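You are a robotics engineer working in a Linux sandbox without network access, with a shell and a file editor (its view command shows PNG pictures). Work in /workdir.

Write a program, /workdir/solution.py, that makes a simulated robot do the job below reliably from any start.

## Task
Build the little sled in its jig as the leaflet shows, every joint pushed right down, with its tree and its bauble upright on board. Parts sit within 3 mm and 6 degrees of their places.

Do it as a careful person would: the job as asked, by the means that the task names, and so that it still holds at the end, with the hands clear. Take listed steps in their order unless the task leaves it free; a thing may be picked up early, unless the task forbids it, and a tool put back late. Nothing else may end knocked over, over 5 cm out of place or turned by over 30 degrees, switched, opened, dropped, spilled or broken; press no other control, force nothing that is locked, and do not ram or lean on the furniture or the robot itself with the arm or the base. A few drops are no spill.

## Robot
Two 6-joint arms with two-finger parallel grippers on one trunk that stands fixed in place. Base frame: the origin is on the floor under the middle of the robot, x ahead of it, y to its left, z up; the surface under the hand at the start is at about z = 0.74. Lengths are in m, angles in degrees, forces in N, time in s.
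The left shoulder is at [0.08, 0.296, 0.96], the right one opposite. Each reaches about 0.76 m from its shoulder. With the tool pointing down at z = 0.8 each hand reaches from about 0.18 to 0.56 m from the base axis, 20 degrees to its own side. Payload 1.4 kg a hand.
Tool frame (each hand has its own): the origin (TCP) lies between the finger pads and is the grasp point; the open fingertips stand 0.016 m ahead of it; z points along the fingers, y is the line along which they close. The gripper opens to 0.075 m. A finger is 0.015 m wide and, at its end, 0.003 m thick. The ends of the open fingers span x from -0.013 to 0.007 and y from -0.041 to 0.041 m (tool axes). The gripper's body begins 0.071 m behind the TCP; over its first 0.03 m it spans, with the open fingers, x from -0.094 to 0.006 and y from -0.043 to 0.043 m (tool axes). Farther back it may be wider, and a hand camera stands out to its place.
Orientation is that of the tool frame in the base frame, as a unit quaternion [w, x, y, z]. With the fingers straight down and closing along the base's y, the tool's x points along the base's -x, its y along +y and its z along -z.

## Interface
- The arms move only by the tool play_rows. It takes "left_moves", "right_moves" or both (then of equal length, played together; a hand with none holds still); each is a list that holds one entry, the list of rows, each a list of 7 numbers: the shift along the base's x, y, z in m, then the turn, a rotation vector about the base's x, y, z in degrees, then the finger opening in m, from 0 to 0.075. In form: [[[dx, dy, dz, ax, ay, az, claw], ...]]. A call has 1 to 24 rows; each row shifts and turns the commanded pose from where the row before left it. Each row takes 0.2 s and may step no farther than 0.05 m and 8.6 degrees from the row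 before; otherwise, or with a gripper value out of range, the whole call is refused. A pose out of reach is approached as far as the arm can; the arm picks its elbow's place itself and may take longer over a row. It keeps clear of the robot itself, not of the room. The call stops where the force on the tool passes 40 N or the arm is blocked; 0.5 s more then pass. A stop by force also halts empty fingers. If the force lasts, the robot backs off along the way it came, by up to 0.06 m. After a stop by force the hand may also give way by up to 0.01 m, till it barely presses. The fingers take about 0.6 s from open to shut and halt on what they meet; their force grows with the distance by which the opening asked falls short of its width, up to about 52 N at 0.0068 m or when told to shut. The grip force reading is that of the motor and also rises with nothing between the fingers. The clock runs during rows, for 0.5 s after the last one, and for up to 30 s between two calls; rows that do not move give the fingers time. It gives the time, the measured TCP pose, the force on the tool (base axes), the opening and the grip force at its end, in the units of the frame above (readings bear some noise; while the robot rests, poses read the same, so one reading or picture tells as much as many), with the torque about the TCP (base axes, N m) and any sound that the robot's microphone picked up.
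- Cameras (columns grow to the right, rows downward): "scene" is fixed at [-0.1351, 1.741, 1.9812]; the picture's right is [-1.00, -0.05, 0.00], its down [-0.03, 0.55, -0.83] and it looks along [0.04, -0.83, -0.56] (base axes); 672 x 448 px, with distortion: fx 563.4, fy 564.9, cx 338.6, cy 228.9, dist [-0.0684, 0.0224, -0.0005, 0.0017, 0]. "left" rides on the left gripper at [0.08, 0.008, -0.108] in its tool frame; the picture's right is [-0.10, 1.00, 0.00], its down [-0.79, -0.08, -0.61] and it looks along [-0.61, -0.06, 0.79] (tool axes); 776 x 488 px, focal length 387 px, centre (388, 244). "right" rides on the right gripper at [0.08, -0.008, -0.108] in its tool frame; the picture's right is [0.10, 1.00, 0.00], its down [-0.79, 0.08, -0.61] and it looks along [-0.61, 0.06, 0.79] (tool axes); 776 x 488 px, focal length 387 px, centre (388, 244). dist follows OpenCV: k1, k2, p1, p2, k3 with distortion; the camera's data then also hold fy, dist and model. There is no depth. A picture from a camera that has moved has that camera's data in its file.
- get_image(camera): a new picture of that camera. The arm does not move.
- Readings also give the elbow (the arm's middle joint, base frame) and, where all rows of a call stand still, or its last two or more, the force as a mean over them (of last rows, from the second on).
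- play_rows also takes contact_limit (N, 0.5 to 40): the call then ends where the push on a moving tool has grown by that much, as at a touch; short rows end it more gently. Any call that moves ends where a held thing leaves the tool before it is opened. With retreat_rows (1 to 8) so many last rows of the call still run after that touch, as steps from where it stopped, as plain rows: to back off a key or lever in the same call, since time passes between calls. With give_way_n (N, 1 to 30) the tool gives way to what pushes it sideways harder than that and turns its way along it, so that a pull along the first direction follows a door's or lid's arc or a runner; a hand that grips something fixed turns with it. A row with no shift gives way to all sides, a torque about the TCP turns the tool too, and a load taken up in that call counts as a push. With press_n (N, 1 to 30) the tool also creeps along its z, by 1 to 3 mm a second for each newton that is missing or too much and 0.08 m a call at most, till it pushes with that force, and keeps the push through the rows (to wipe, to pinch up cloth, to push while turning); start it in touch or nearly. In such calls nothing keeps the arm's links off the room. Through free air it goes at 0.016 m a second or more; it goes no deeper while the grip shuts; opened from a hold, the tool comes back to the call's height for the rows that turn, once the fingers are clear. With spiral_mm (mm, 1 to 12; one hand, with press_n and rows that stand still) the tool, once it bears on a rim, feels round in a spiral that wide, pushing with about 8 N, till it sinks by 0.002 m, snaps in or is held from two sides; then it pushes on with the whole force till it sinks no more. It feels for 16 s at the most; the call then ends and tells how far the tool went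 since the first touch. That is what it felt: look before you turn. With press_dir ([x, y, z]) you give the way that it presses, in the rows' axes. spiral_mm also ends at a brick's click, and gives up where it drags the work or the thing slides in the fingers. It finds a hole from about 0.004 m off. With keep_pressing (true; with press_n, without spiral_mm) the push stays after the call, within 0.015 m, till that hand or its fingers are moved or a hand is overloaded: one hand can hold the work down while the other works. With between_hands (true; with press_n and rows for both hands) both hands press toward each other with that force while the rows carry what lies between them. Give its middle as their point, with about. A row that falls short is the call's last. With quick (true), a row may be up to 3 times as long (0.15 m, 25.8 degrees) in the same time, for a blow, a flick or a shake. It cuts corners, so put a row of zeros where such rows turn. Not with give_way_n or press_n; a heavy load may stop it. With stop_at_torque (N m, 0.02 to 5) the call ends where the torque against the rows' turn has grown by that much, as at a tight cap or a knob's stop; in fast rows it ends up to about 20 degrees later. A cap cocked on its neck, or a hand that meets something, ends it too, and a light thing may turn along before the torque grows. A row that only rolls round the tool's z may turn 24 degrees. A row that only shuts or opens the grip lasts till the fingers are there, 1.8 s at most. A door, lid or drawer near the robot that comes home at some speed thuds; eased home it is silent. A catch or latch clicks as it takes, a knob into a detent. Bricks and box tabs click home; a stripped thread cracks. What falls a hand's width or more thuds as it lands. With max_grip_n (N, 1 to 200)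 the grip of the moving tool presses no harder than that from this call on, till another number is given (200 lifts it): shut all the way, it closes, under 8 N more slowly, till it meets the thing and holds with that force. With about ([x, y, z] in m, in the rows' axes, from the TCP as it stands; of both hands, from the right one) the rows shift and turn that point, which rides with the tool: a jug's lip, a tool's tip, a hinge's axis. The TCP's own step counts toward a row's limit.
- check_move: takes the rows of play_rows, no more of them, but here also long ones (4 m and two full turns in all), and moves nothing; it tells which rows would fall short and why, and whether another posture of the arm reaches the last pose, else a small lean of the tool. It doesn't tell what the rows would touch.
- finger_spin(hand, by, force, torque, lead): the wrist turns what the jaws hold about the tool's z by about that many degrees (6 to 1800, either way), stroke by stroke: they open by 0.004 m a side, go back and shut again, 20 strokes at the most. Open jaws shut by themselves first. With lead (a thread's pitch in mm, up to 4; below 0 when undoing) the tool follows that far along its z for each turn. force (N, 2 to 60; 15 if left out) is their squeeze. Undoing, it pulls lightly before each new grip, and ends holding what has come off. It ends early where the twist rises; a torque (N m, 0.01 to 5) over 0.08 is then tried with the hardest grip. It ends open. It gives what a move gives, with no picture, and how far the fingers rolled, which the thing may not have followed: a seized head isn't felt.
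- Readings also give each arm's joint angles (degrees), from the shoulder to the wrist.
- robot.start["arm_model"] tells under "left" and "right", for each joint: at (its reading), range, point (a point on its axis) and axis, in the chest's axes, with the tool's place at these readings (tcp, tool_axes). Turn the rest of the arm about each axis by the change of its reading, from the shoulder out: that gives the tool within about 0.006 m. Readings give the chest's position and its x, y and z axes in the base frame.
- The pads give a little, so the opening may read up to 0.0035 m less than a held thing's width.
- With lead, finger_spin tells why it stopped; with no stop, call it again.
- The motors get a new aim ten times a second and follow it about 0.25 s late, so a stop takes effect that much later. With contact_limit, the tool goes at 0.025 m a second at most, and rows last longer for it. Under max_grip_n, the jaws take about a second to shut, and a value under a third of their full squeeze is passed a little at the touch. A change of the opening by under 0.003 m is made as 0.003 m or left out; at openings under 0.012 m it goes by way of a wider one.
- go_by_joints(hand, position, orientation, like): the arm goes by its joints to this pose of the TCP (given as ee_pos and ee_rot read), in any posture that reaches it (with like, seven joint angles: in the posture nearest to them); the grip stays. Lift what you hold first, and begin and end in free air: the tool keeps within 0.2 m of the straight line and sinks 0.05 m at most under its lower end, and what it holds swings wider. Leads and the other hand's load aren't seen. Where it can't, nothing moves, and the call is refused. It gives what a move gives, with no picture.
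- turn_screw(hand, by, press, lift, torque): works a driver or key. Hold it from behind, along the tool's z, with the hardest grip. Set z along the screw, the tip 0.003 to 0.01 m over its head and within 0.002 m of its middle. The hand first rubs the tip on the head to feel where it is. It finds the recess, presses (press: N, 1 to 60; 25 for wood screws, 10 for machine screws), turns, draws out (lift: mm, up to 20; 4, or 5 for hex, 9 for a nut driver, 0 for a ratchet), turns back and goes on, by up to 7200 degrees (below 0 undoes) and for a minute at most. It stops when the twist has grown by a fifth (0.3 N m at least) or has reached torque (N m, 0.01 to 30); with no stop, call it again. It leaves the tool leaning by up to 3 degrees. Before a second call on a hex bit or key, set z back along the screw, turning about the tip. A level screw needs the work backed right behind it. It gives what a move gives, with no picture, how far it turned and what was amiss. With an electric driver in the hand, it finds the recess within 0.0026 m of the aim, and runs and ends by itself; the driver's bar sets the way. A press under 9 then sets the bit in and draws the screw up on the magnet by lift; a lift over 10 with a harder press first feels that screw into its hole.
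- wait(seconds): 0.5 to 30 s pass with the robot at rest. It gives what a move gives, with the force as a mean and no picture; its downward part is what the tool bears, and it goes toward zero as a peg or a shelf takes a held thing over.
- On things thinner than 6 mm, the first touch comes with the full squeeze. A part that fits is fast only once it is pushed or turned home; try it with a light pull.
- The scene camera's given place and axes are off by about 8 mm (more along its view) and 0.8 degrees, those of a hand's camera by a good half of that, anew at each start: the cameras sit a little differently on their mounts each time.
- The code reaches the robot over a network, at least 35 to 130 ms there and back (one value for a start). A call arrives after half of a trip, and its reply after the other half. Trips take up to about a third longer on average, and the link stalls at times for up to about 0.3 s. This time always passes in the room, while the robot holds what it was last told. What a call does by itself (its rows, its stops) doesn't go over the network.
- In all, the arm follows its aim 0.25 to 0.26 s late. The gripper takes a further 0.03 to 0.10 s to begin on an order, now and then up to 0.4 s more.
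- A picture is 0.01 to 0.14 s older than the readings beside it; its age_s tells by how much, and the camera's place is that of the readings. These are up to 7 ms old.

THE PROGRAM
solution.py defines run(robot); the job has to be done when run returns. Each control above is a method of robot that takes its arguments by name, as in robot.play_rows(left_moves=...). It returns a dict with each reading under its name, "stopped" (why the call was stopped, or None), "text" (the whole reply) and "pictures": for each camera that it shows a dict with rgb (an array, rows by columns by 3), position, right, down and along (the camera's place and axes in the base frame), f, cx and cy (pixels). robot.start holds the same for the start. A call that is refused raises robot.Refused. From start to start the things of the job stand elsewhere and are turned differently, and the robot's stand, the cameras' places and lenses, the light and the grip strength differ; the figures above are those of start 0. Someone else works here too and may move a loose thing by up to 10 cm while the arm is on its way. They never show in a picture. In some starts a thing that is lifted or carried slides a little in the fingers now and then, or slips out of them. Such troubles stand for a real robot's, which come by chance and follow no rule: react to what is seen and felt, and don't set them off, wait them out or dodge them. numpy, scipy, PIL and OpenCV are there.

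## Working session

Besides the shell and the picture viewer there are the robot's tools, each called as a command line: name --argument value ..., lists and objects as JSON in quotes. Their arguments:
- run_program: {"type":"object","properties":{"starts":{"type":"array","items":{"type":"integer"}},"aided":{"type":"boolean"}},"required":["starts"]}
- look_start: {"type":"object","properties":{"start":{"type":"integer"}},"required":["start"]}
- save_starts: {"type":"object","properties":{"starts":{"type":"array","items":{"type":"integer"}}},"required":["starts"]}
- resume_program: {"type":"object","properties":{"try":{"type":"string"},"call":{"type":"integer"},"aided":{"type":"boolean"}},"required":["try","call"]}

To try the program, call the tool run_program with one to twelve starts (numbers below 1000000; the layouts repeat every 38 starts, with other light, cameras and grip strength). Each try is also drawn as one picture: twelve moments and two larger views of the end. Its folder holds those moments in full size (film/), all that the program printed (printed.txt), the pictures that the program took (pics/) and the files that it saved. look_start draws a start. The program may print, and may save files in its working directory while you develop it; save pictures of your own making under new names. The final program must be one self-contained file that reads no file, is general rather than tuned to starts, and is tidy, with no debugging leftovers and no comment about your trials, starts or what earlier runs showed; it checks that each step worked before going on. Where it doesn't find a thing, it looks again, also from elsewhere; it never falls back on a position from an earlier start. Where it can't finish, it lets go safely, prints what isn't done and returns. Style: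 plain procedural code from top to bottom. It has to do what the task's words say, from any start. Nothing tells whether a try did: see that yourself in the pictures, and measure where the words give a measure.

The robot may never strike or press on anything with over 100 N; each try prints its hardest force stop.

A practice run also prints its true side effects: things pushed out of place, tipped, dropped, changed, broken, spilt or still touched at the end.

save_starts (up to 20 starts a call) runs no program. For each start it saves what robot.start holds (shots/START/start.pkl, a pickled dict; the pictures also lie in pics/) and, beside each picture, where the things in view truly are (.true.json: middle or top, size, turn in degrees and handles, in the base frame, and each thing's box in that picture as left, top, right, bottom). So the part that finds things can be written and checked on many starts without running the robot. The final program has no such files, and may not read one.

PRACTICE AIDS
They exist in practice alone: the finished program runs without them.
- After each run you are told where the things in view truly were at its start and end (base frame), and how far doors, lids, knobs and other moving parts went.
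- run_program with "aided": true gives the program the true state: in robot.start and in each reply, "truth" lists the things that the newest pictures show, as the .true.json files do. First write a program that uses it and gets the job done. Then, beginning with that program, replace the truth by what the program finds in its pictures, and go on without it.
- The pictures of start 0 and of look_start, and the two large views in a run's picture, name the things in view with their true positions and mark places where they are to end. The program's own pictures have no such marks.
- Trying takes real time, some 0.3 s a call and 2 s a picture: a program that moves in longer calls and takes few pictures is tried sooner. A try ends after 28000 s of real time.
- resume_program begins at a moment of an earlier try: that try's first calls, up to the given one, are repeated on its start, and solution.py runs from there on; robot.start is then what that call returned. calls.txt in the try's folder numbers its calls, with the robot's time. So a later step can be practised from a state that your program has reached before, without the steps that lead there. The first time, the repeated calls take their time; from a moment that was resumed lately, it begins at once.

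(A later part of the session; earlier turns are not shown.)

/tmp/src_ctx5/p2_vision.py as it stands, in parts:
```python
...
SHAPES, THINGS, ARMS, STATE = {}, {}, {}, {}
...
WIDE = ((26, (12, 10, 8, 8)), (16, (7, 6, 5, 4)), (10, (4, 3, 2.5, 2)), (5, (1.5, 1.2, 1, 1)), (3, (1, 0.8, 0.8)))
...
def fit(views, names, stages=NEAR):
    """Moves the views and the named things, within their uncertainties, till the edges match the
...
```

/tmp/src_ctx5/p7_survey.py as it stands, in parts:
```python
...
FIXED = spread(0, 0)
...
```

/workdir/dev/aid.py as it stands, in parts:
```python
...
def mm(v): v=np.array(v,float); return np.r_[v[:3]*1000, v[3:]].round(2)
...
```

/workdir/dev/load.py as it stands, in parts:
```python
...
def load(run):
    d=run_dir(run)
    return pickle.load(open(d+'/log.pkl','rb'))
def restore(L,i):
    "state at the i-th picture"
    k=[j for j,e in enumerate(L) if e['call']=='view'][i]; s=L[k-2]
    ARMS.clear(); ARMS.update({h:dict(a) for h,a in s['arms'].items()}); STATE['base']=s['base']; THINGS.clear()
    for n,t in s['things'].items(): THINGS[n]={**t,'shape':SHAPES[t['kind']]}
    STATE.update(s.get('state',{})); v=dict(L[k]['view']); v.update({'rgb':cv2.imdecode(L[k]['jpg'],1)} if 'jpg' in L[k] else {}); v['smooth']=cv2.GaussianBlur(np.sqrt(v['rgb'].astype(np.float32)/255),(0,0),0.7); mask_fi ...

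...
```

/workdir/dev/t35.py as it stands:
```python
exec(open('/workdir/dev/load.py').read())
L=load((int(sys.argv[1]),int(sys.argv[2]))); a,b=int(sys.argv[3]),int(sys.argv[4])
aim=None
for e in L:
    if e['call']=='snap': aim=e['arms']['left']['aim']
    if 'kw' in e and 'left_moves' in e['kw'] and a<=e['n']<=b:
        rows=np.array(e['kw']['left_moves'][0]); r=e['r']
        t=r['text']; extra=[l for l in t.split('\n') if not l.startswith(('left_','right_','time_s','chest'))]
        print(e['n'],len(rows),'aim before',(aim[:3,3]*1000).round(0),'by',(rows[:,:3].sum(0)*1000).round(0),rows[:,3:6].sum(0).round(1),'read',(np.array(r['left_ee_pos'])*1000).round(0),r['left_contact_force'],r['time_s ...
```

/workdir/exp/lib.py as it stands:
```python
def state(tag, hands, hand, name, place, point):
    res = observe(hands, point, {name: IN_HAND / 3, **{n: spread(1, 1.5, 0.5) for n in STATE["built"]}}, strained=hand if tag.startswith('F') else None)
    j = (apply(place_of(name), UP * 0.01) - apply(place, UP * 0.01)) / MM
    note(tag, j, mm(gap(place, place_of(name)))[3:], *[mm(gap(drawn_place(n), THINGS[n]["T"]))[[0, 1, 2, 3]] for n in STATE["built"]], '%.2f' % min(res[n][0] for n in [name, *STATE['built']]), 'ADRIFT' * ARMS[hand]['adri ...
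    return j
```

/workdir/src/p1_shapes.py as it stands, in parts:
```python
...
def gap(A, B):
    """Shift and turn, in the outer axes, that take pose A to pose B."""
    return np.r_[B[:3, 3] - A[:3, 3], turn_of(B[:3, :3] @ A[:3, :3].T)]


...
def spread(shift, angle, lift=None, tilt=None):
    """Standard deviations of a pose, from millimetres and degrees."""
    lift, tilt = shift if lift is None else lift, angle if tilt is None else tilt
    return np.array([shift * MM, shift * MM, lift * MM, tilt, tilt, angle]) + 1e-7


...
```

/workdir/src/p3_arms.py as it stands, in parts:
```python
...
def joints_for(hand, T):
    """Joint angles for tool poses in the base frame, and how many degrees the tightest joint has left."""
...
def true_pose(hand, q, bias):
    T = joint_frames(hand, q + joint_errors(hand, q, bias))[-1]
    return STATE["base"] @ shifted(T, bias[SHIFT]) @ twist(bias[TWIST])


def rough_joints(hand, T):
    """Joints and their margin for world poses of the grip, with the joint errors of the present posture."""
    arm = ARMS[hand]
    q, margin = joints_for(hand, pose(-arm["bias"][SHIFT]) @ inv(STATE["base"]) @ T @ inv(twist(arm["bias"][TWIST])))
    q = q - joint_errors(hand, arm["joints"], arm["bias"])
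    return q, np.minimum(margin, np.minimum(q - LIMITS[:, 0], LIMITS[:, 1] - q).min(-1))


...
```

```bash
cd /workdir && sed -n '171,251p' src/p2_vision.py
```

```text
def fit_camera_mount(hand, views):
    """Places the camera on its gripper from the outline of the fingers."""
    arm, so_far, prior = ARMS[hand], np.zeros(6), np.diag(spread(4, 0.4) ** -2)
    for reach, widths in WIDE[:1] + WIDE:
        rows, peaks, T = [], [], inv(arm["camera"])
        for view in views:
            P, normal, brighter = visible_edges(view, finger_shape(view["width"]), T, masked=False)
            rows.append(-pixel_rows(view, P, normal, np.eye(4)))
            peaks.append(edge_peaks(view, pixels(view, P), normal, brighter, reach))
        step, inlier, _ = solve_edges(np.vstack(rows), *np.concatenate(peaks, 1), prior, so_far, widths)
        arm["camera"], so_far = arm["camera"] @ twist(step), so_far + step
    for view in views:
        mask_fingers(view)
    return inlier.mean()


def edges_in_sight(view, name, places, grips):
    """The edge points of a thing that neither other things nor the other gripper hide."""
    to_camera, other = inv(camera_of(view)), other_than(view["hand"])
    scene = {n: (THINGS[n]["shape"], to_camera @ T) for n, T in places.items()}
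    P, normal, brighter = visible_edges(view, *scene[name], [scene[n] for n in scene if n != name])
    k = ~behind_gripper(other, to_camera @ grips.get(other, view["other"]), P)
    return P[k], normal[k], brighter[k]


def fit(views, names, stages=NEAR):
    """Moves the views and the named things, within their uncertainties, till the edges match the
    pictures. Returns for each thing the share of its edge points that match, and their number."""
    column = [slice(6 * i, 6 * i + 6) for i in range(len(views) + len(names))]
    of_thing, of_hand = dict(zip(names, column[len(views):])), {v["hand"]: c for v, c in zip(views, column)}
    prior = block_diag(*[inv(view["prior"]) for view in views], *[np.diag(THINGS[name]["sd"] ** -2) for name in names])
    so_far, result = np.zeros(len(prior)), {name: (0.0, 0) for name in names}
    for reach, widths in stages:
        rows, peaks, owners = [], [], []
        grips = {view["hand"]: view["T"] for view in views if view["joints"] is ARMS[view["hand"]]["joints"]}
        places = {name: grips.get(t["hand"], ARMS[t["hand"]]["T"]) @ t["in_hand"] if t["hand"] else t["T"]
                  for name, t in THINGS.items()}
        for (view, of_view), name in product(zip(views, column), names):
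            P, normal, brighter = edges_in_sight(view, name, places, grips if view["hand"] in grips else {})
            if len(P) < 5:
                continue
            holder, to_camera, J = THINGS[name]["hand"], inv(camera_of(view)), np.zeros((len(P), len(prior)))
            frame = places[name] @ inv(THINGS[name]["in_hand"]) if holder else pose(places[name][:3, 3])
            J[:, of_thing[name]] = pixel_rows(view, P, normal, to_camera @ frame)
            if holder in of_hand:
                J[:, of_hand[holder]] = J[:, of_thing[name]]
            J[:, of_view] -= pixel_rows(view, P, normal, to_camera @ view["T"])
            rows.append(J)
            peaks.append(edge_peaks(view, pixels(view, P), normal, brighter, reach))
            owners += [name] * len(P)
        if not rows:
            return result
        step, inlier, information = solve_edges(np.vstack(rows), *np.concatenate(peaks, 1), prior, so_far, widths)
        so_far += step
        for view, of_view in zip(views, column):
            view["T"] = view["T"] @ twist(step[of_view])
        for name in names:
            thing, move = THINGS[name], twist(step[of_thing[name]])
            if thing["hand"]:
                thing["in_hand"] = move @ thing["in_hand"]
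            else:
                thing["T"] = pose(thing["T"][:3, 3]) @ move @ pose(R=thing["T"][:3, :3])
    covariance = inv(information + prior)
    for view, of_view in zip(views, column):
        view["covariance"] = covariance[of_view, of_view]
    for name in names:
        mine = inlier[np.array(owners) == name]
        result[name] = (mine.mean() if len(mine) else 0.0, len(mine))
    return result


def behind_gripper(hand, T, points):
    """Which points (camera frame) the gripper at T hides."""
    balls = gripper_balls(ARMS[hand]["width"])
    centres, distance = apply(T, balls[:, :3]), norm(points)[:, None]
    along = np.clip(unit(points) @ centres.T, 0, distance)
    miss = (centres ** 2).sum(1) - 2 * along * (unit(points) @ centres.T) + along ** 2
    return (miss < (balls[:, 3] + 1.2 * MM) ** 2).any(1)
```

```bash
cd /workdir && cat > dev/t37.py <<'E'
exec(open('/workdir/dev/load.py').read())
rows=[]
for run,lo,hi in ((35,246,325),(36,238,266),(37,233,320),(34,230,275)):
    L=load((run,11)); idx=[j for j,e in enumerate(L) if e['call']=='view']; corr=np.zeros(6); 
    for i,k in enumerate(idx):
        n=L[k-1].get('n')
        if L[k]['view']['hand']!='left' or not lo<=n<=hi: continue
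        v=restore(L,i); arm=ARMS['left']
        d=joints_for('left',arm['aim'])[0]-arm['joints']
        q0=arm['joints']; T0=v['T']
        v['T']=true_pose('left',q0-0.11*d,arm['bias'])
        v['prior']=v['prior']+np.diag(spread(2.5,0.7)**2)
        for t in THINGS.values(): t['sd']=FIXED
        r=fit([v],['jig','slat rest','wide slat','tow bar'],WIDE)
        dq=rough_joints('left',v['T'])[0]-rough_joints('left',T0)[0]
        rows.append(np.r_[d,dq,r['jig'][0],mm(gap(T0,v['T']))[:3]])
R=np.array(rows); np.save('/tmp/flex.npy',R); R=R[R[:,12]>0.7]; print(len(rows),len(R))
for j in range(6):
    a=np.polyfit(R[:,j],R[:,6+j],1); print(j,'range',R[:,j].min().round(1),R[:,j].max().round(1),'slope',a.round(3),'res',(R[:,6+j]-np.polyval(a,R[:,j])).std().round(3))
for r in R[::5]: print(r[:6].round(1),r[6:12].round(2),r[13:].round(1))
E
python3 dev/t37.py
```

```text
80 80
0 range -0.2 3.7 slope [-0.104  0.016] res 0.111
1 range 0.0 6.5 slope [-0.058 -0.392] res 0.14
2 range -0.4 3.8 slope [-0.077  0.723] res 0.206
3 range -9.7 1.3 slope [-0.039 -0.587] res 0.211
4 range -2.3 8.5 slope [-0.072 -0.052] res 0.146
5 range -0.5 2.8 slope [-0.041  0.084] res 0.064
[ 0.3  0.3  0.6 -0.5  0.   0.2] [ 0.18 -0.21  0.67 -0.7  -0.11  0.12] [-0.1  1.1 -1.4]
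[ 0.7  0.9  0.7 -0.8  1.2  0.3] [ 0.1  -0.25  0.64 -0.61 -0.16  0.08] [-0.5  0.5 -1. ]
[ 1.2  0.6  0.6 -2.7  3.1  0.7] [ 0.01 -0.4   0.89 -0.78 -0.22  0.  ] [-1.1 -0.1 -1. ]
[ 1.8  0.5 -0.4 -5.7  5.2  1.6] [-0.03 -0.31  0.7  -0.42 -0.34  0.11] [-1.8 -0.5 -0.9]
[ 1.9  2.8  1.5 -3.9  3.6  1.1] [-0.07 -0.51  0.7  -0.49 -0.27  0.03] [-1.1 -0.9  0.6]
[ 3.5  5.   2.2 -9.7  6.9  2.8] [-0.25 -0.71  0.67 -0.24 -0.42  0.05] [-1.9 -2.5  2.1]
[ 0.1  1.   1.  -1.9 -1.   0.3] [-0.06 -0.6   0.76 -0.6  -0.09  0.01] [-0.6 -0.5  1.1]
[2.4 2.8 2.1 1.3 5.9 0.4] [-0.39 -0.57  0.35 -0.65 -0.53  0.02] [ 0.6 -5.   2. ]
[ 0.2  1.2  0.7 -1.1  0.6  0.2] [-0.08 -0.59  0.73 -0.51 -0.27  0.1 ] [-1.  -1.1  1. ]
[ 1.6  1.5  1.3 -1.1  4.9  0.6] [-0.26 -0.49  0.55 -0.37 -0.45  0.  ] [-1.4 -2.8  0.9]
[ 2.5  2.6  1.4 -1.1  6.9  1.1] [-0.37 -0.53  0.48 -0.3  -0.5   0.01] [-1.5 -3.8  1.4]
[ 2.5  3.6  2.1 -1.3  4.9  1.2] [-0.3  -0.62  0.48 -0.32 -0.51  0.09] [-1.  -3.5  2.1]
[ 2.9  6.3  3.2  1.1  3.2 -0.1] [-0.27 -0.8   0.47 -0.67 -0.44  0.03] [ 1.  -3.9  3.3]
[ 0.1  0.4  0.2 -0.2 -0.1 -0.5] [-0.02 -0.47  0.69 -0.63 -0.12  0.18] [-0.2 -0.4  0.4]
[ 0.6  2.   1.1  0.9  0.1 -0.1] [-0.11 -0.53  0.61 -0.65 -0.09  0.04] [ 0.2 -1.2  1.2]
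[ 0.6  4.2  2.4  0.6 -0.   0.3] [-0.12 -0.73  0.63 -0.75 -0.05 -0.  ] [ 0.9 -1.5  2.5]
```

```bash
cd /workdir && python3 dev/t35.py 37 11 244 312 | cut -d'r' -f4- | cut -c1-60 | paste - - 
```

```text
n about the tool's z of: [50.0, -190.0]	n about the tool's z of: [50.0, -190.0]
n about the tool's z of: [50.0, -190.0]	n about the tool's z of: [50.0, -190.0]
n about the tool's z of: [50.0, -190.0]	n about the tool's z of: [50.0, -190.0]
n about the tool's z of: [50.0, -190.0]	n about the tool's z of: [50.0, -190.0]
n about the tool's z of: [50.0, -190.0]	n about the tool's z of: [50.0, -190.0]
n about the tool's z of: [50.0, -190.0]	n about the tool's z of: [50.0, -190.0]
n about the tool's z of: [50.0, -190.0]	n about the tool's z of: [50.0, -190.0]
n about the tool's z of: [50.0, -190.0]	n about the tool's z of: [50.0, -190.0]
n about the tool's z of: [50.0, -190.0]	n about the tool's z of: [50.0, -190.0]
n about the tool's z of: [50.0, -190.0]	n about the tool's z of: [50.0, -190.0]
n about the tool's z of: [50.0, -190.0]	n about the tool's z of: [50.0, -190.0]
n about the tool's z of: [50.0, -190.0]	
```

```bash
cd /workdir && python3 dev/t35.py 37 11 244 312 | sed -E 's/^([0-9]+) .*read (\[[^]]*\]) (\[[^]]*\]).*/\1 \2 \3/' | paste - - 
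```

```text
245 [468. 182. 818.] [-1.0, -0.8, 4.1]	248 [467. 174. 814.] [-2.5, 0.8, 2.9]
251 [469. 178. 814.] [-2.4, -1.4, 4.2]	254 [469. 179. 814.] [-2.5, -5.1, 6.6]
257 [469. 179. 814.] [-1.7, -4.8, 6.8]	260 [469. 179. 814.] [-0.8, -5.3, 6.8]
263 [469. 179. 814.] [-2.6, -7.7, 7.9]	266 [469. 179. 814.] [-2.9, -6.1, 8.2]
269 [469. 179. 814.] [-2.3, -5.9, 8.7]	272 [469. 180. 814.] [-2.0, -7.7, 10.3]
275 [469. 180. 814.] [-2.9, -7.5, 9.9]	278 [469. 180. 814.] [-2.5, -8.0, 9.8]
281 [469. 181. 813.] [-2.2, -10.1, 11.4]	284 [468. 184. 812.] [-3.4, -10.9, 12.7]
287 [470. 178. 810.] [-7.1, -2.1, 10.3]	290 [469. 180. 810.] [-3.8, -7.6, 11.9]
293 [470. 184. 809.] [-3.6, -11.8, 13.0]	296 [469. 178. 807.] [-2.5, -2.7, 13.8]
299 [469. 179. 808.] [0.6, -5.0, 15.7]	302 [468. 181. 807.] [-3.2, -6.2, 16.2]
305 [468. 183. 806.] [-1.1, -8.3, 19.5]	308 [470. 178. 798.] [-1.8, -2.3, 16.9]
311 [469. 178. 799.] [2.2, -2.7, 12.2]	
```

```bash
cd /workdir && cut -c1-190 runs/019_start3/printed.txt | head -20; grep -il "sound\|click\|thud" runs/*/calls.txt runs/*/printed.txt | head; python3 - <<'E'
import pickle,glob,re
for d in sorted(glob.glob('/workdir/runs/0[123]*')):
    try: L=pickle.load(open(d+'/log.pkl','rb'))
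    except Exception: continue
    s={k for e in L for k in e.get('r',{}) if not k.startswith(('left','right','time','chest','text','stopped','truth','arm_model'))}
    if s: print(d,s)
E
```

```text
     start b1(-0.6 1.1 0.2 -0.1 -0.3) r1(-0.7 -0.0 -0.0 -1.6 0.0) r2(-0.9 -0.1 0.0 -1.9 0.0)
Fy 0 Fz 3 [ 0.3  0.4 -0.2  0.  -0.2  0.1] [ 1.3 -1.3  2.3]       b1(-0.6 1.1 0.3 -0.2 -0.5) r1(-0.7 0.0 -0.0 -1.5 0.0) r2(-0.9 -0.2 0.0 -2.0 -0.0)
Fy -1 Fz 3 [-0.2 -0.8  0.2 -0.1 -0.2 -0. ] [-0.4 -0.3  3.5]       b1(-0.6 1.0 0.3 -0.1 -0.6) r1(-0.7 0.1 -0.1 -1.3 0.0) r2(-1.0 -0.2 -0.0 -1.9 0.0)
Fy -2 Fz 3 [-0.3 -1.3  0.3 -0.2 -0.2 -0.1] [-1.5  2.6  4.1]       b1(-0.6 1.0 0.3 -0.1 -0.5) r1(-0.7 0.1 -0.1 -1.2 0.0) r2(-0.9 -0.2 -0.0 -1.9 0.0)
Fy -3 Fz 3 [-0.2 -1.8  0.3 -0.2 -0.  -0.2] [-0.4  1.7  3.7]       b1(-0.6 0.9 0.2 -0.1 -0.3) r1(-0.6 0.1 -0.1 -1.0 -0.0) r2(-1.0 -0.2 -0.0 -1.9 0.0)
Fy -4 Fz 3 [-0.2 -2.2  0.4 -0.3 -0.  -0.2] [0.5 2.4 4.5]       b1(-0.6 0.9 0.2 -0.1 -0.3) r1(-0.6 0.2 -0.1 -0.9 -0.0) r2(-0.9 -0.2 -0.0 -1.9 -0.0)
Fy -2 Fz 3 [-0.3 -1.5  0.2 -0.2 -0.1 -0.1] [-0.   0.9  4. ]       b1(-0.5 0.9 0.2 -0.1 -0.4) r1(-0.6 0.2 -0.1 -0.9 0.0) r2(-0.9 -0.2 -0.0 -1.9 -0.0)
Fy 0 Fz 3 [ 0.3  0.2 -0.1 -0.1 -0.2 -0. ] [0.5 0.4 4.6]       b1(-0.5 0.9 0.2 -0.2 -0.5) r1(-0.5 0.2 -0.1 -0.8 -0.0) r2(-0.9 -0.2 -0.0 -1.9 -0.0)
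Fy 1 Fz 3 [ 0.5  1.8 -0.3  0.2 -0.2  0.1] [-1.  -0.   2.6]       b1(-0.5 0.9 0.2 -0.1 -0.5) r1(-0.5 0.2 -0.1 -0.8 -0.0) r2(-0.9 -0.1 -0.0 -1.9 -0.0)
Fy 2 Fz 3 [ 0.8  2.9 -0.5  0.2 -0.2  0.2] [-0.3 -1.2  3. ]       b1(-0.5 0.9 0.2 -0.2 -0.5) r1(-0.6 0.2 -0.1 -0.8 0.0) r2(-0.9 -0.1 -0.0 -1.9 -0.0)
Fy 3 Fz 3 [ 0.7  3.4 -0.5  0.4 -0.2  0.3] [ 0.8 -3.1  4.5]       b1(-0.5 1.1 0.2 -0.1 -0.6) r1(-0.6 0.3 -0.1 -1.2 -0.0) r2(-0.9 0.1 -0.0 -1.9 -0.0)
Fy 4 Fz 3 [ 0.4  4.2 -0.6  0.5  0.   0.4] [-0.8 -2.4  1.9]       b1(-0.5 1.2 0.2 -0.0 -0.5) r1(-0.6 0.3 -0.1 -1.3 -0.0) r2(-0.9 0.1 -0.1 -1.8 -0.0)
Fy 2 Fz 3 [ 0.4  3.  -0.7  0.4 -0.2  0.3] [-2.3 -0.3  2.9]       b1(-0.6 1.2 0.3 -0.0 -0.6) r1(-0.6 0.3 -0.1 -1.3 -0.0) r2(-1.0 0.2 -0.0 -1.9 0.0)
Fy 0 Fz 3 [-0.1 -0.2 -0.4  0.  -0.2  0.1] [-1.3  1.   2.5]       b1(-0.5 0.9 0.3 -0.1 -0.6) r1(-0.6 0.2 -0.1 -0.9 -0.1) r2(-0.9 -0.2 0.0 -1.9 -0.1)
Fy 0 Fz 0 [ 0.6 -0.4  0.5 -0.2 -0.2  0.1] [ 0.4 -0.6  0.9]       b1(-0.4 0.9 0.2 -0.1 -0.6) r1(-0.5 0.3 -0.1 -0.8 -0.0) r2(-0.8 -0.2 -0.0 -1.9 -0.1)
Fy 0 Fz -2 [ 0.9 -0.5  2.1 -0.3 -0.4  0.1] [-0.2 -0.8 -0.7]       b1(0.2 0.9 1.5 -0.1 -0.7) r1(0.2 0.3 -0.1 -0.8 -0.1) r2(-0.2 -0.1 1.2 -2.0 -0.1)
Fy 0 Fz -4 [ 1.5  0.   5.6 -0.4 -0.4  0.2] [-0.1  0.8 -0.8]       b1(0.3 1.0 4.6 -0.3 -0.6) r1(0.2 0.2 0.1 -1.0 0.0) r2(-0.0 -0.1 4.4 -2.0 -0.2)
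Fy 0 Fz -6 [ 3.6 -3.5 15.1 -1.5 -1.  -0.1] [-0.9  1.1 -1.3]       b1(3.0 -2.6 14.1 -1.3 -1.3) r1(0.1 0.0 3.2 2.8 0.7) r2(2.2 -3.8 12.3 -3.0 0.3)
Fy 0 Fz -8 [ 6.  -3.9 20.5 -2.  -1.7  0.1] [ 0.1  1.2 -1.4]       b1(5.7 -2.6 19.3 -1.6 -2.0) r1(0.2 -0.3 11.0 2.7 3.8) r2(6.1 -4.5 18.8 -3.5 -1.4)
Fy 0 Fz -10 [ 9.7 -5.8 28.1 -2.5 -2.7  0.4] [ 4.9  0.3 -0.9]       b1(10.7 -4.7 27.3 -2.3 -3.1) r1(2.4 0.4 14.2 6.1 3.2) r2(10.9 -7.1 24.8 -4.1 -1.2)
/workdir/runs/010_start11 {'taken'}
/workdir/runs/011_start11 {'taken'}
/workdir/runs/012_start11 {'taken', 'stops so far'}
/workdir/runs/013_start11 {'taken', 'stops so far'}
/workdir/runs/014_start0 {'every row is in reach', 'taken'}
/workdir/runs/014_start10 {'taken'}
/workdir/runs/014_start13 {'taken'}
/workdir/runs/014_start14 {'taken'}
/workdir/runs/014_start19 {'taken'}
/workdir/runs/014_start25 {'taken'}
/workdir/runs/014_start3 {'taken'}
/workdir/runs/014_start31 {'taken'}
/workdir/runs/014_start34 {'taken'}
/workdir/runs/014_start7 {'taken'}
/workdir/runs/015_start3 {'taken'}
/workdir/runs/018_start3 {'taken'}
/workdir/runs/019_start3 {'taken'}
/workdir/runs/020_start3 {'taken'}
/workdir/runs/021_start3 {'taken'}
/workdir/runs/022_start3 {'taken'}
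/workdir/runs/023_start3 {'taken'}
/workdir/runs/024_start3 {'taken'}
/workdir/runs/025_start3 {'taken'}
/workdir/runs/026_start3 {'taken'}
/workdir/runs/027_start3 {'taken'}
/workdir/runs/028_start3 {'taken', 'stops so far'}
/workdir/runs/029_start3 {'taken'}
/workdir/runs/030_start3 {'taken'}
/workdir/runs/031_start11 {'taken'}
/workdir/runs/031_start2 {'taken'}
/workdir/runs/031_start3 {'taken'}
/workdir/runs/032_start11 {'taken'}
/workdir/runs/033_start2 {'taken'}
/workdir/runs/034_start11 {'taken'}
/workdir/runs/035_start11 {'taken'}
/workdir/runs/036_start11 {'the left forearm leant on something, up to 4 N', 'taken', 'stops so far'}
/workdir/runs/037_start11 {'taken'}
```

```bash
cd /workdir && wc -l src/*.py dev/aid.py exp/lib.py && cat src/p3_arms.py
```

```text
  316 src/p1_shapes.py
  251 src/p2_vision.py
  215 src/p3_arms.py
  154 src/p4_routes.py
  135 src/p5_grasps.py
  277 src/p6_find.py
  129 src/p7_survey.py
  267 src/p8_hands.py
   84 src/p9_job.py
  138 dev/aid.py
    5 exp/lib.py
 1971 total

# ---------------------------------------------------------------- the arms
# Joints: turn, shoulder, elbow, wrist pitch, wrist side, roll. An arm's readings miss the true grip
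# by a "bias" that a Kalman filter learns from the pictures: a shift of the shoulder, a twist of the
# tool, joint offsets, sag under gravity and a passing error in each joint.

SHOULDERS = {"left": np.array([0.06, 0.3, 0.96]), "right": np.array([0.06, -0.3, 0.96])}
LINKS = np.array([(0, 0, 0), (0.02, 0, 0), (0, 0, 0.264), (0.245, 0, 0.06), (0.074, 0, 0), (0, 0, 0)])
JOINT_AXES = np.eye(3)[[2, 1, 1, 1, 2, 0]]
JOINT_SIGNS = {"left": (-1, 1, 1, 1, 1, -1), "right": (1, 1, 1, 1, -1, 1)}
TOOL = pose((0.1663, 0, -0.044), turn(y=90))
LIMITS = np.array([(-140, 140), (-88, 118), (-62, 85), (-88, 88), (-88, 88), (-118, 118)])
STIFFNESS = np.array([80, 80, 80, 10, 10, 10])
FRICTION = np.array([0.08, 0.2, 0.1, 0.15, 0.15, 0.15])
DEAD_BAND = np.array([0.03, 0.03, 0.03, 0.06, 0.06, 0.15])
SHIFT, TWIST, OFFSET, SAG, PASSING = slice(0, 3), slice(3, 9), slice(9, 15), slice(15, 21), slice(21, 27)
BIAS_SD = np.r_[[0.008] * 3, [0.005] * 3, [2.0] * 3, 1.5, [1.0] * 5, [0.3] * 6, [0.15] * 3, [0.3] * 3]


def joint_frames(hand, q):
    frames = [pose(SHOULDERS[hand])]
    for link, R in zip(LINKS, Rotation.from_rotvec(JOINT_AXES * q[:, None], degrees=True).as_matrix()):
        frames.append(frames[-1] @ pose(link, R))
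    return np.array(frames[1:] + [frames[-1] @ TOOL])


def joints_for(hand, T):
    """Joint angles for tool poses in the base frame, and how many degrees the tightest joint has left."""
    W = T @ inv(TOOL)
    x, y, z = np.moveaxis(W[..., :3, 3] - SHOULDERS[hand], -1, 0)
    yaw = np.arctan2(y, x)
    c, s = np.cos(yaw)[..., None], np.sin(yaw)[..., None]
    ahead, aside = c * W[..., 0, :3] + s * W[..., 1, :3], c * W[..., 1, :3] - s * W[..., 0, :3]
    pitch = np.arctan2(-W[..., 2, 0], ahead[..., 0])
    out, up = np.hypot(x, y) - LINKS[1, 0] - LINKS[4, 0] * np.cos(pitch), z + LINKS[4, 0] * np.sin(pitch)
    upper, fore = norm(LINKS[2:4])
    bend = np.arccos(((out ** 2 + up ** 2 - upper ** 2 - fore ** 2) / (2 * upper * fore)).clip(-1, 1))
    shoulder = np.arctan2(out, up) - np.arctan2(fore * np.sin(bend), upper + fore * np.cos(bend))
    elbow = bend - np.arctan2(LINKS[3, 0], LINKS[3, 2])
    q = np.degrees(np.stack([yaw, shoulder, elbow, pitch - shoulder - elbow, np.arcsin(aside[..., 0].clip(-1, 1)),
                             np.arctan2(-aside[..., 2], aside[..., 1])], -1))
    return q, np.minimum(q - LIMITS[:, 0], LIMITS[:, 1] - q).min(-1)


def joint_errors(hand, q, bias):
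    frames = joint_frames(hand, q)
    masses = ((2, 1.0, frames[2, :3, 3]), (3, 0.8, frames[3, :3, 3]), (6, 0.8, apply(frames[5], (0.06, 0, 0))))
    load = [sum(mass * np.cross(p - frames[i, :3, 3], -9.8 * UP) @ frames[i, :3, :3] @ JOINT_AXES[i]
                for last, mass, p in masses if i < last) for i in range(6)]
    return bias[OFFSET] + bias[SAG] * load + bias[PASSING]


def true_pose(hand, q, bias):
    T = joint_frames(hand, q + joint_errors(hand, q, bias))[-1]
    return STATE["base"] @ shifted(T, bias[SHIFT]) @ twist(bias[TWIST])


def rough_joints(hand, T):
    """Joints and their margin for world poses of the grip, with the joint errors of the present posture."""
    arm = ARMS[hand]
    q, margin = joints_for(hand, pose(-arm["bias"][SHIFT]) @ inv(STATE["base"]) @ T @ inv(twist(arm["bias"][TWIST])))
    q = q - joint_errors(hand, arm["joints"], arm["bias"])
    return q, np.minimum(margin, np.minimum(q - LIMITS[:, 0], LIMITS[:, 1] - q).min(-1))


def posture_for(hand, T):
    """What the joints read when the grip is at the world pose T."""
    arm, q = ARMS[hand], rough_joints(hand, T)[0]
    return q + joint_errors(hand, arm["joints"], arm["bias"]) - joint_errors(hand, q, arm["bias"])


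def reading_for(hand, T):
    return joint_frames(hand, posture_for(hand, T))[-1]


def bias_rows(hand, q):
    bias = ARMS[hand]["bias"]
    back = inv(true_pose(hand, q, bias))
    return np.array([twist_of(back @ true_pose(hand, q, bias + step)) / step.max() for step in np.diag(BIAS_SD) / 20]).T


def learn(view):
    """Takes the fitted pose of a view's hand into its arm's bias."""
    hand, arm = view["hand"], ARMS[view["hand"]]
    J = bias_rows(hand, view["joints"])
    prior = J @ arm["covariance"] @ J.T
    gain = arm["covariance"] @ J.T @ inv(prior)
    for _ in range(2):
        arm["bias"] = arm["bias"] + gain @ twist_of(inv(true_pose(hand, view["joints"], arm["bias"])) @ view["T"])
    arm["covariance"] = arm["covariance"] - gain @ (prior - view["covariance"]) @ gain.T
    arm["T"] = true_pose(hand, arm["joints"], arm["bias"])


def forget(hand, q_before, q):
    """The passing errors fade as the arm moves."""
    arm, kept = ARMS[hand], np.ones(len(BIAS_SD))
    kept[PASSING] = np.exp(-(norm(q - q_before) + 0.3) / 20)
    arm["bias"] = arm["bias"] * kept
    arm["covariance"] = arm["covariance"] * np.outer(kept, kept) + np.diag((1 - kept ** 2) * BIAS_SD ** 2)


def take_readings(reply):
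    for hand, arm in ARMS.items():
        q = (np.delete(reply[hand + "_joint angles"], 2) - (0, 0, 90, 0, 90, 0)) * JOINT_SIGNS[hand]
        read = pose(reply[hand + "_ee_pos"], joint_frames(hand, q)[-1, :3, :3])
        q = joints_for(hand, read)[0]
        forget(hand, arm.get("joints", q), q)
        arm.update(read=read, joints=q, T=true_pose(hand, q, arm["bias"]), width=reply[hand + "_width"],
                   squeeze=reply[hand + "_finger_force"],
                   force=STATE["base"][:3, :3] @ reply.get(hand + "_mean force", reply[hand + "_contact_force"]))


def set_up(robot):
    SHAPES.update(make_shapes())
    STATE.update(robot=robot, base=pose(-TABLE * UP))
    for hand in HANDS:
        ARMS[hand] = {"bias": np.zeros(len(BIAS_SD)), "covariance": np.diag(BIAS_SD ** 2), "claw": OPEN,
                      "holds": None, "adrift": False}
    take_readings(robot.start)
    for hand, arm in ARMS.items():
        picture = robot.start["pictures"][hand]
        axes = Rotation.from_matrix(np.array([picture[key] for key in ("right", "down", "along")]).T).as_matrix()
        arm.update(aim=arm["read"], camera=inv(arm["read"]) @ pose(picture["position"], axes))


def expect(view):
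    """Puts a view where its arm's readings and bias say that it was taken."""
    arm, J = ARMS[view["hand"]], bias_rows(view["hand"], view["joints"])
    view["T"] = true_pose(view["hand"], view["joints"], arm["bias"])
    view["prior"] = view["covariance"] = J @ arm["covariance"] @ J.T
    return view


def look(hand):
    return expect(make_view(hand, STATE["robot"].get_image(camera=hand)["pictures"][hand]))


# ---------------------------------------------------------------- moving

TABLE, OPEN = 0.74, 0.075


def play(hand, aims, claw=None, rest=0, stride=0.045, swing=8.0, **options):
    """Takes the commanded pose (base frame) through the aims. Returns why it fell short, if it did."""
    arm, rows, last = ARMS[hand], [], ARMS[hand]["aim"]
    arm["claw"] = arm["claw"] if claw is None else float(np.clip(claw, 0, OPEN))
    for aim in aims:
        step, last = gap(last, aim), aim
        count = int(max(norm(step[:3]) / stride, norm(step[3:]) / swing)) + 1
        rows += [[*step / count, arm["claw"]]] * count
    rows = np.array(rows + [[0] * 6 + [arm["claw"]]] * rest)
    for some in np.split(rows, range(24, len(rows), 24)):
        reply = STATE["robot"].play_rows(**{hand + "_moves": [some.tolist()]}, **options)
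        take_readings(reply)
        short = re.search(r"out of reach.*row (\d+):.*short by ([\d.]+) m", reply["text"])
        if short:
            some, arm["adrift"] = some[:int(short[1])], True
            some[-1] *= max(1 - float(short[2]) / max(norm(some[-1, :3]), 1e-6), 0)
        for row in some:
            arm["aim"] = pose(arm["aim"][:3, 3] + row[:3], turn(*row[3:6]) @ arm["aim"][:3, :3])
        if reply["stopped"]:
            arm["aim"], arm["adrift"] = arm["read"], False
        if reply["stopped"] or short:
            return reply["stopped"] or "out of reach"
    return None


def glide(hand, T, **options):
    return play(hand, [reading_for(hand, T)], **options)


def swing_through(hand, postures):
    """Moves the joints evenly from posture to posture, pausing at each."""
    start, aims = joints_for(hand, ARMS[hand]["aim"])[0], []
    for end in postures:
        steps = np.linspace(start, end, int(abs(end - start).max() / 5) + 2)
        aims += [joint_frames(hand, q)[-1] for q in (*steps[1:], end)]
        start = end
    return play(hand, aims)


def nudge(hand, T):
    """Moves the command by what the joints still lack of the posture for T, and a little more where they turn back."""
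    arm = ARMS[hand]
    miss, lead = posture_for(hand, T) - arm["joints"], joints_for(hand, arm["aim"])[0] - arm["joints"]
    way = np.sign(miss) * (abs(miss) > DEAD_BAND)
    lead = np.where(way * lead < FRICTION * abs(way), (lead + way * FRICTION) / 2, lead)
    return play(hand, [joint_frames(hand, arm["joints"] + lead + miss * np.where(abs(miss) > 0.6, 1, 0.8))[-1]], rest=1, stride=0.015)


def settle(hand, T, within=0.6 * MM, tries=6):
    """Glides to T and works off what the joints' friction leaves."""
    for _ in range(tries):
        stopped = nudge(hand, T)
        if stopped or norm(gap(ARMS[hand]["T"], T)[:3] * (1, 1, 0.6)) < within:
            return stopped
    return None


def loaded_aim(hand, T, force, point):
    """The command under which the arm, held at T, bears on a point with a force (both in the world frame)."""
    bias, q = ARMS[hand]["bias"], posture_for(hand, T)
    frames = STATE["base"] @ pose(bias[SHIFT]) @ joint_frames(hand, q + joint_errors(hand, q, bias))[:6]
    torque = (np.cross(point - frames[:, :3, 3], force) * np.einsum("ijk,ik->ij", frames[:, :3, :3], JOINT_AXES)).sum(1)
    return joint_frames(hand, q + np.degrees(torque / STIFFNESS))[-1]


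def relax(hand):
    """Takes the load off an arm that bears on something."""
    arm = ARMS[hand]
    play(hand, [arm["read"]], stride=0.012, rest=3)
    for _ in range(4):
        if arm["adrift"] and norm(arm["force"]) > 6:
            eased = loaded_aim(hand, arm["T"], 0.7 * arm["force"], arm["T"][:3, 3])
            play(hand, [eased @ inv(arm["read"]) @ arm["aim"]], stride=0.012, rest=3)
```

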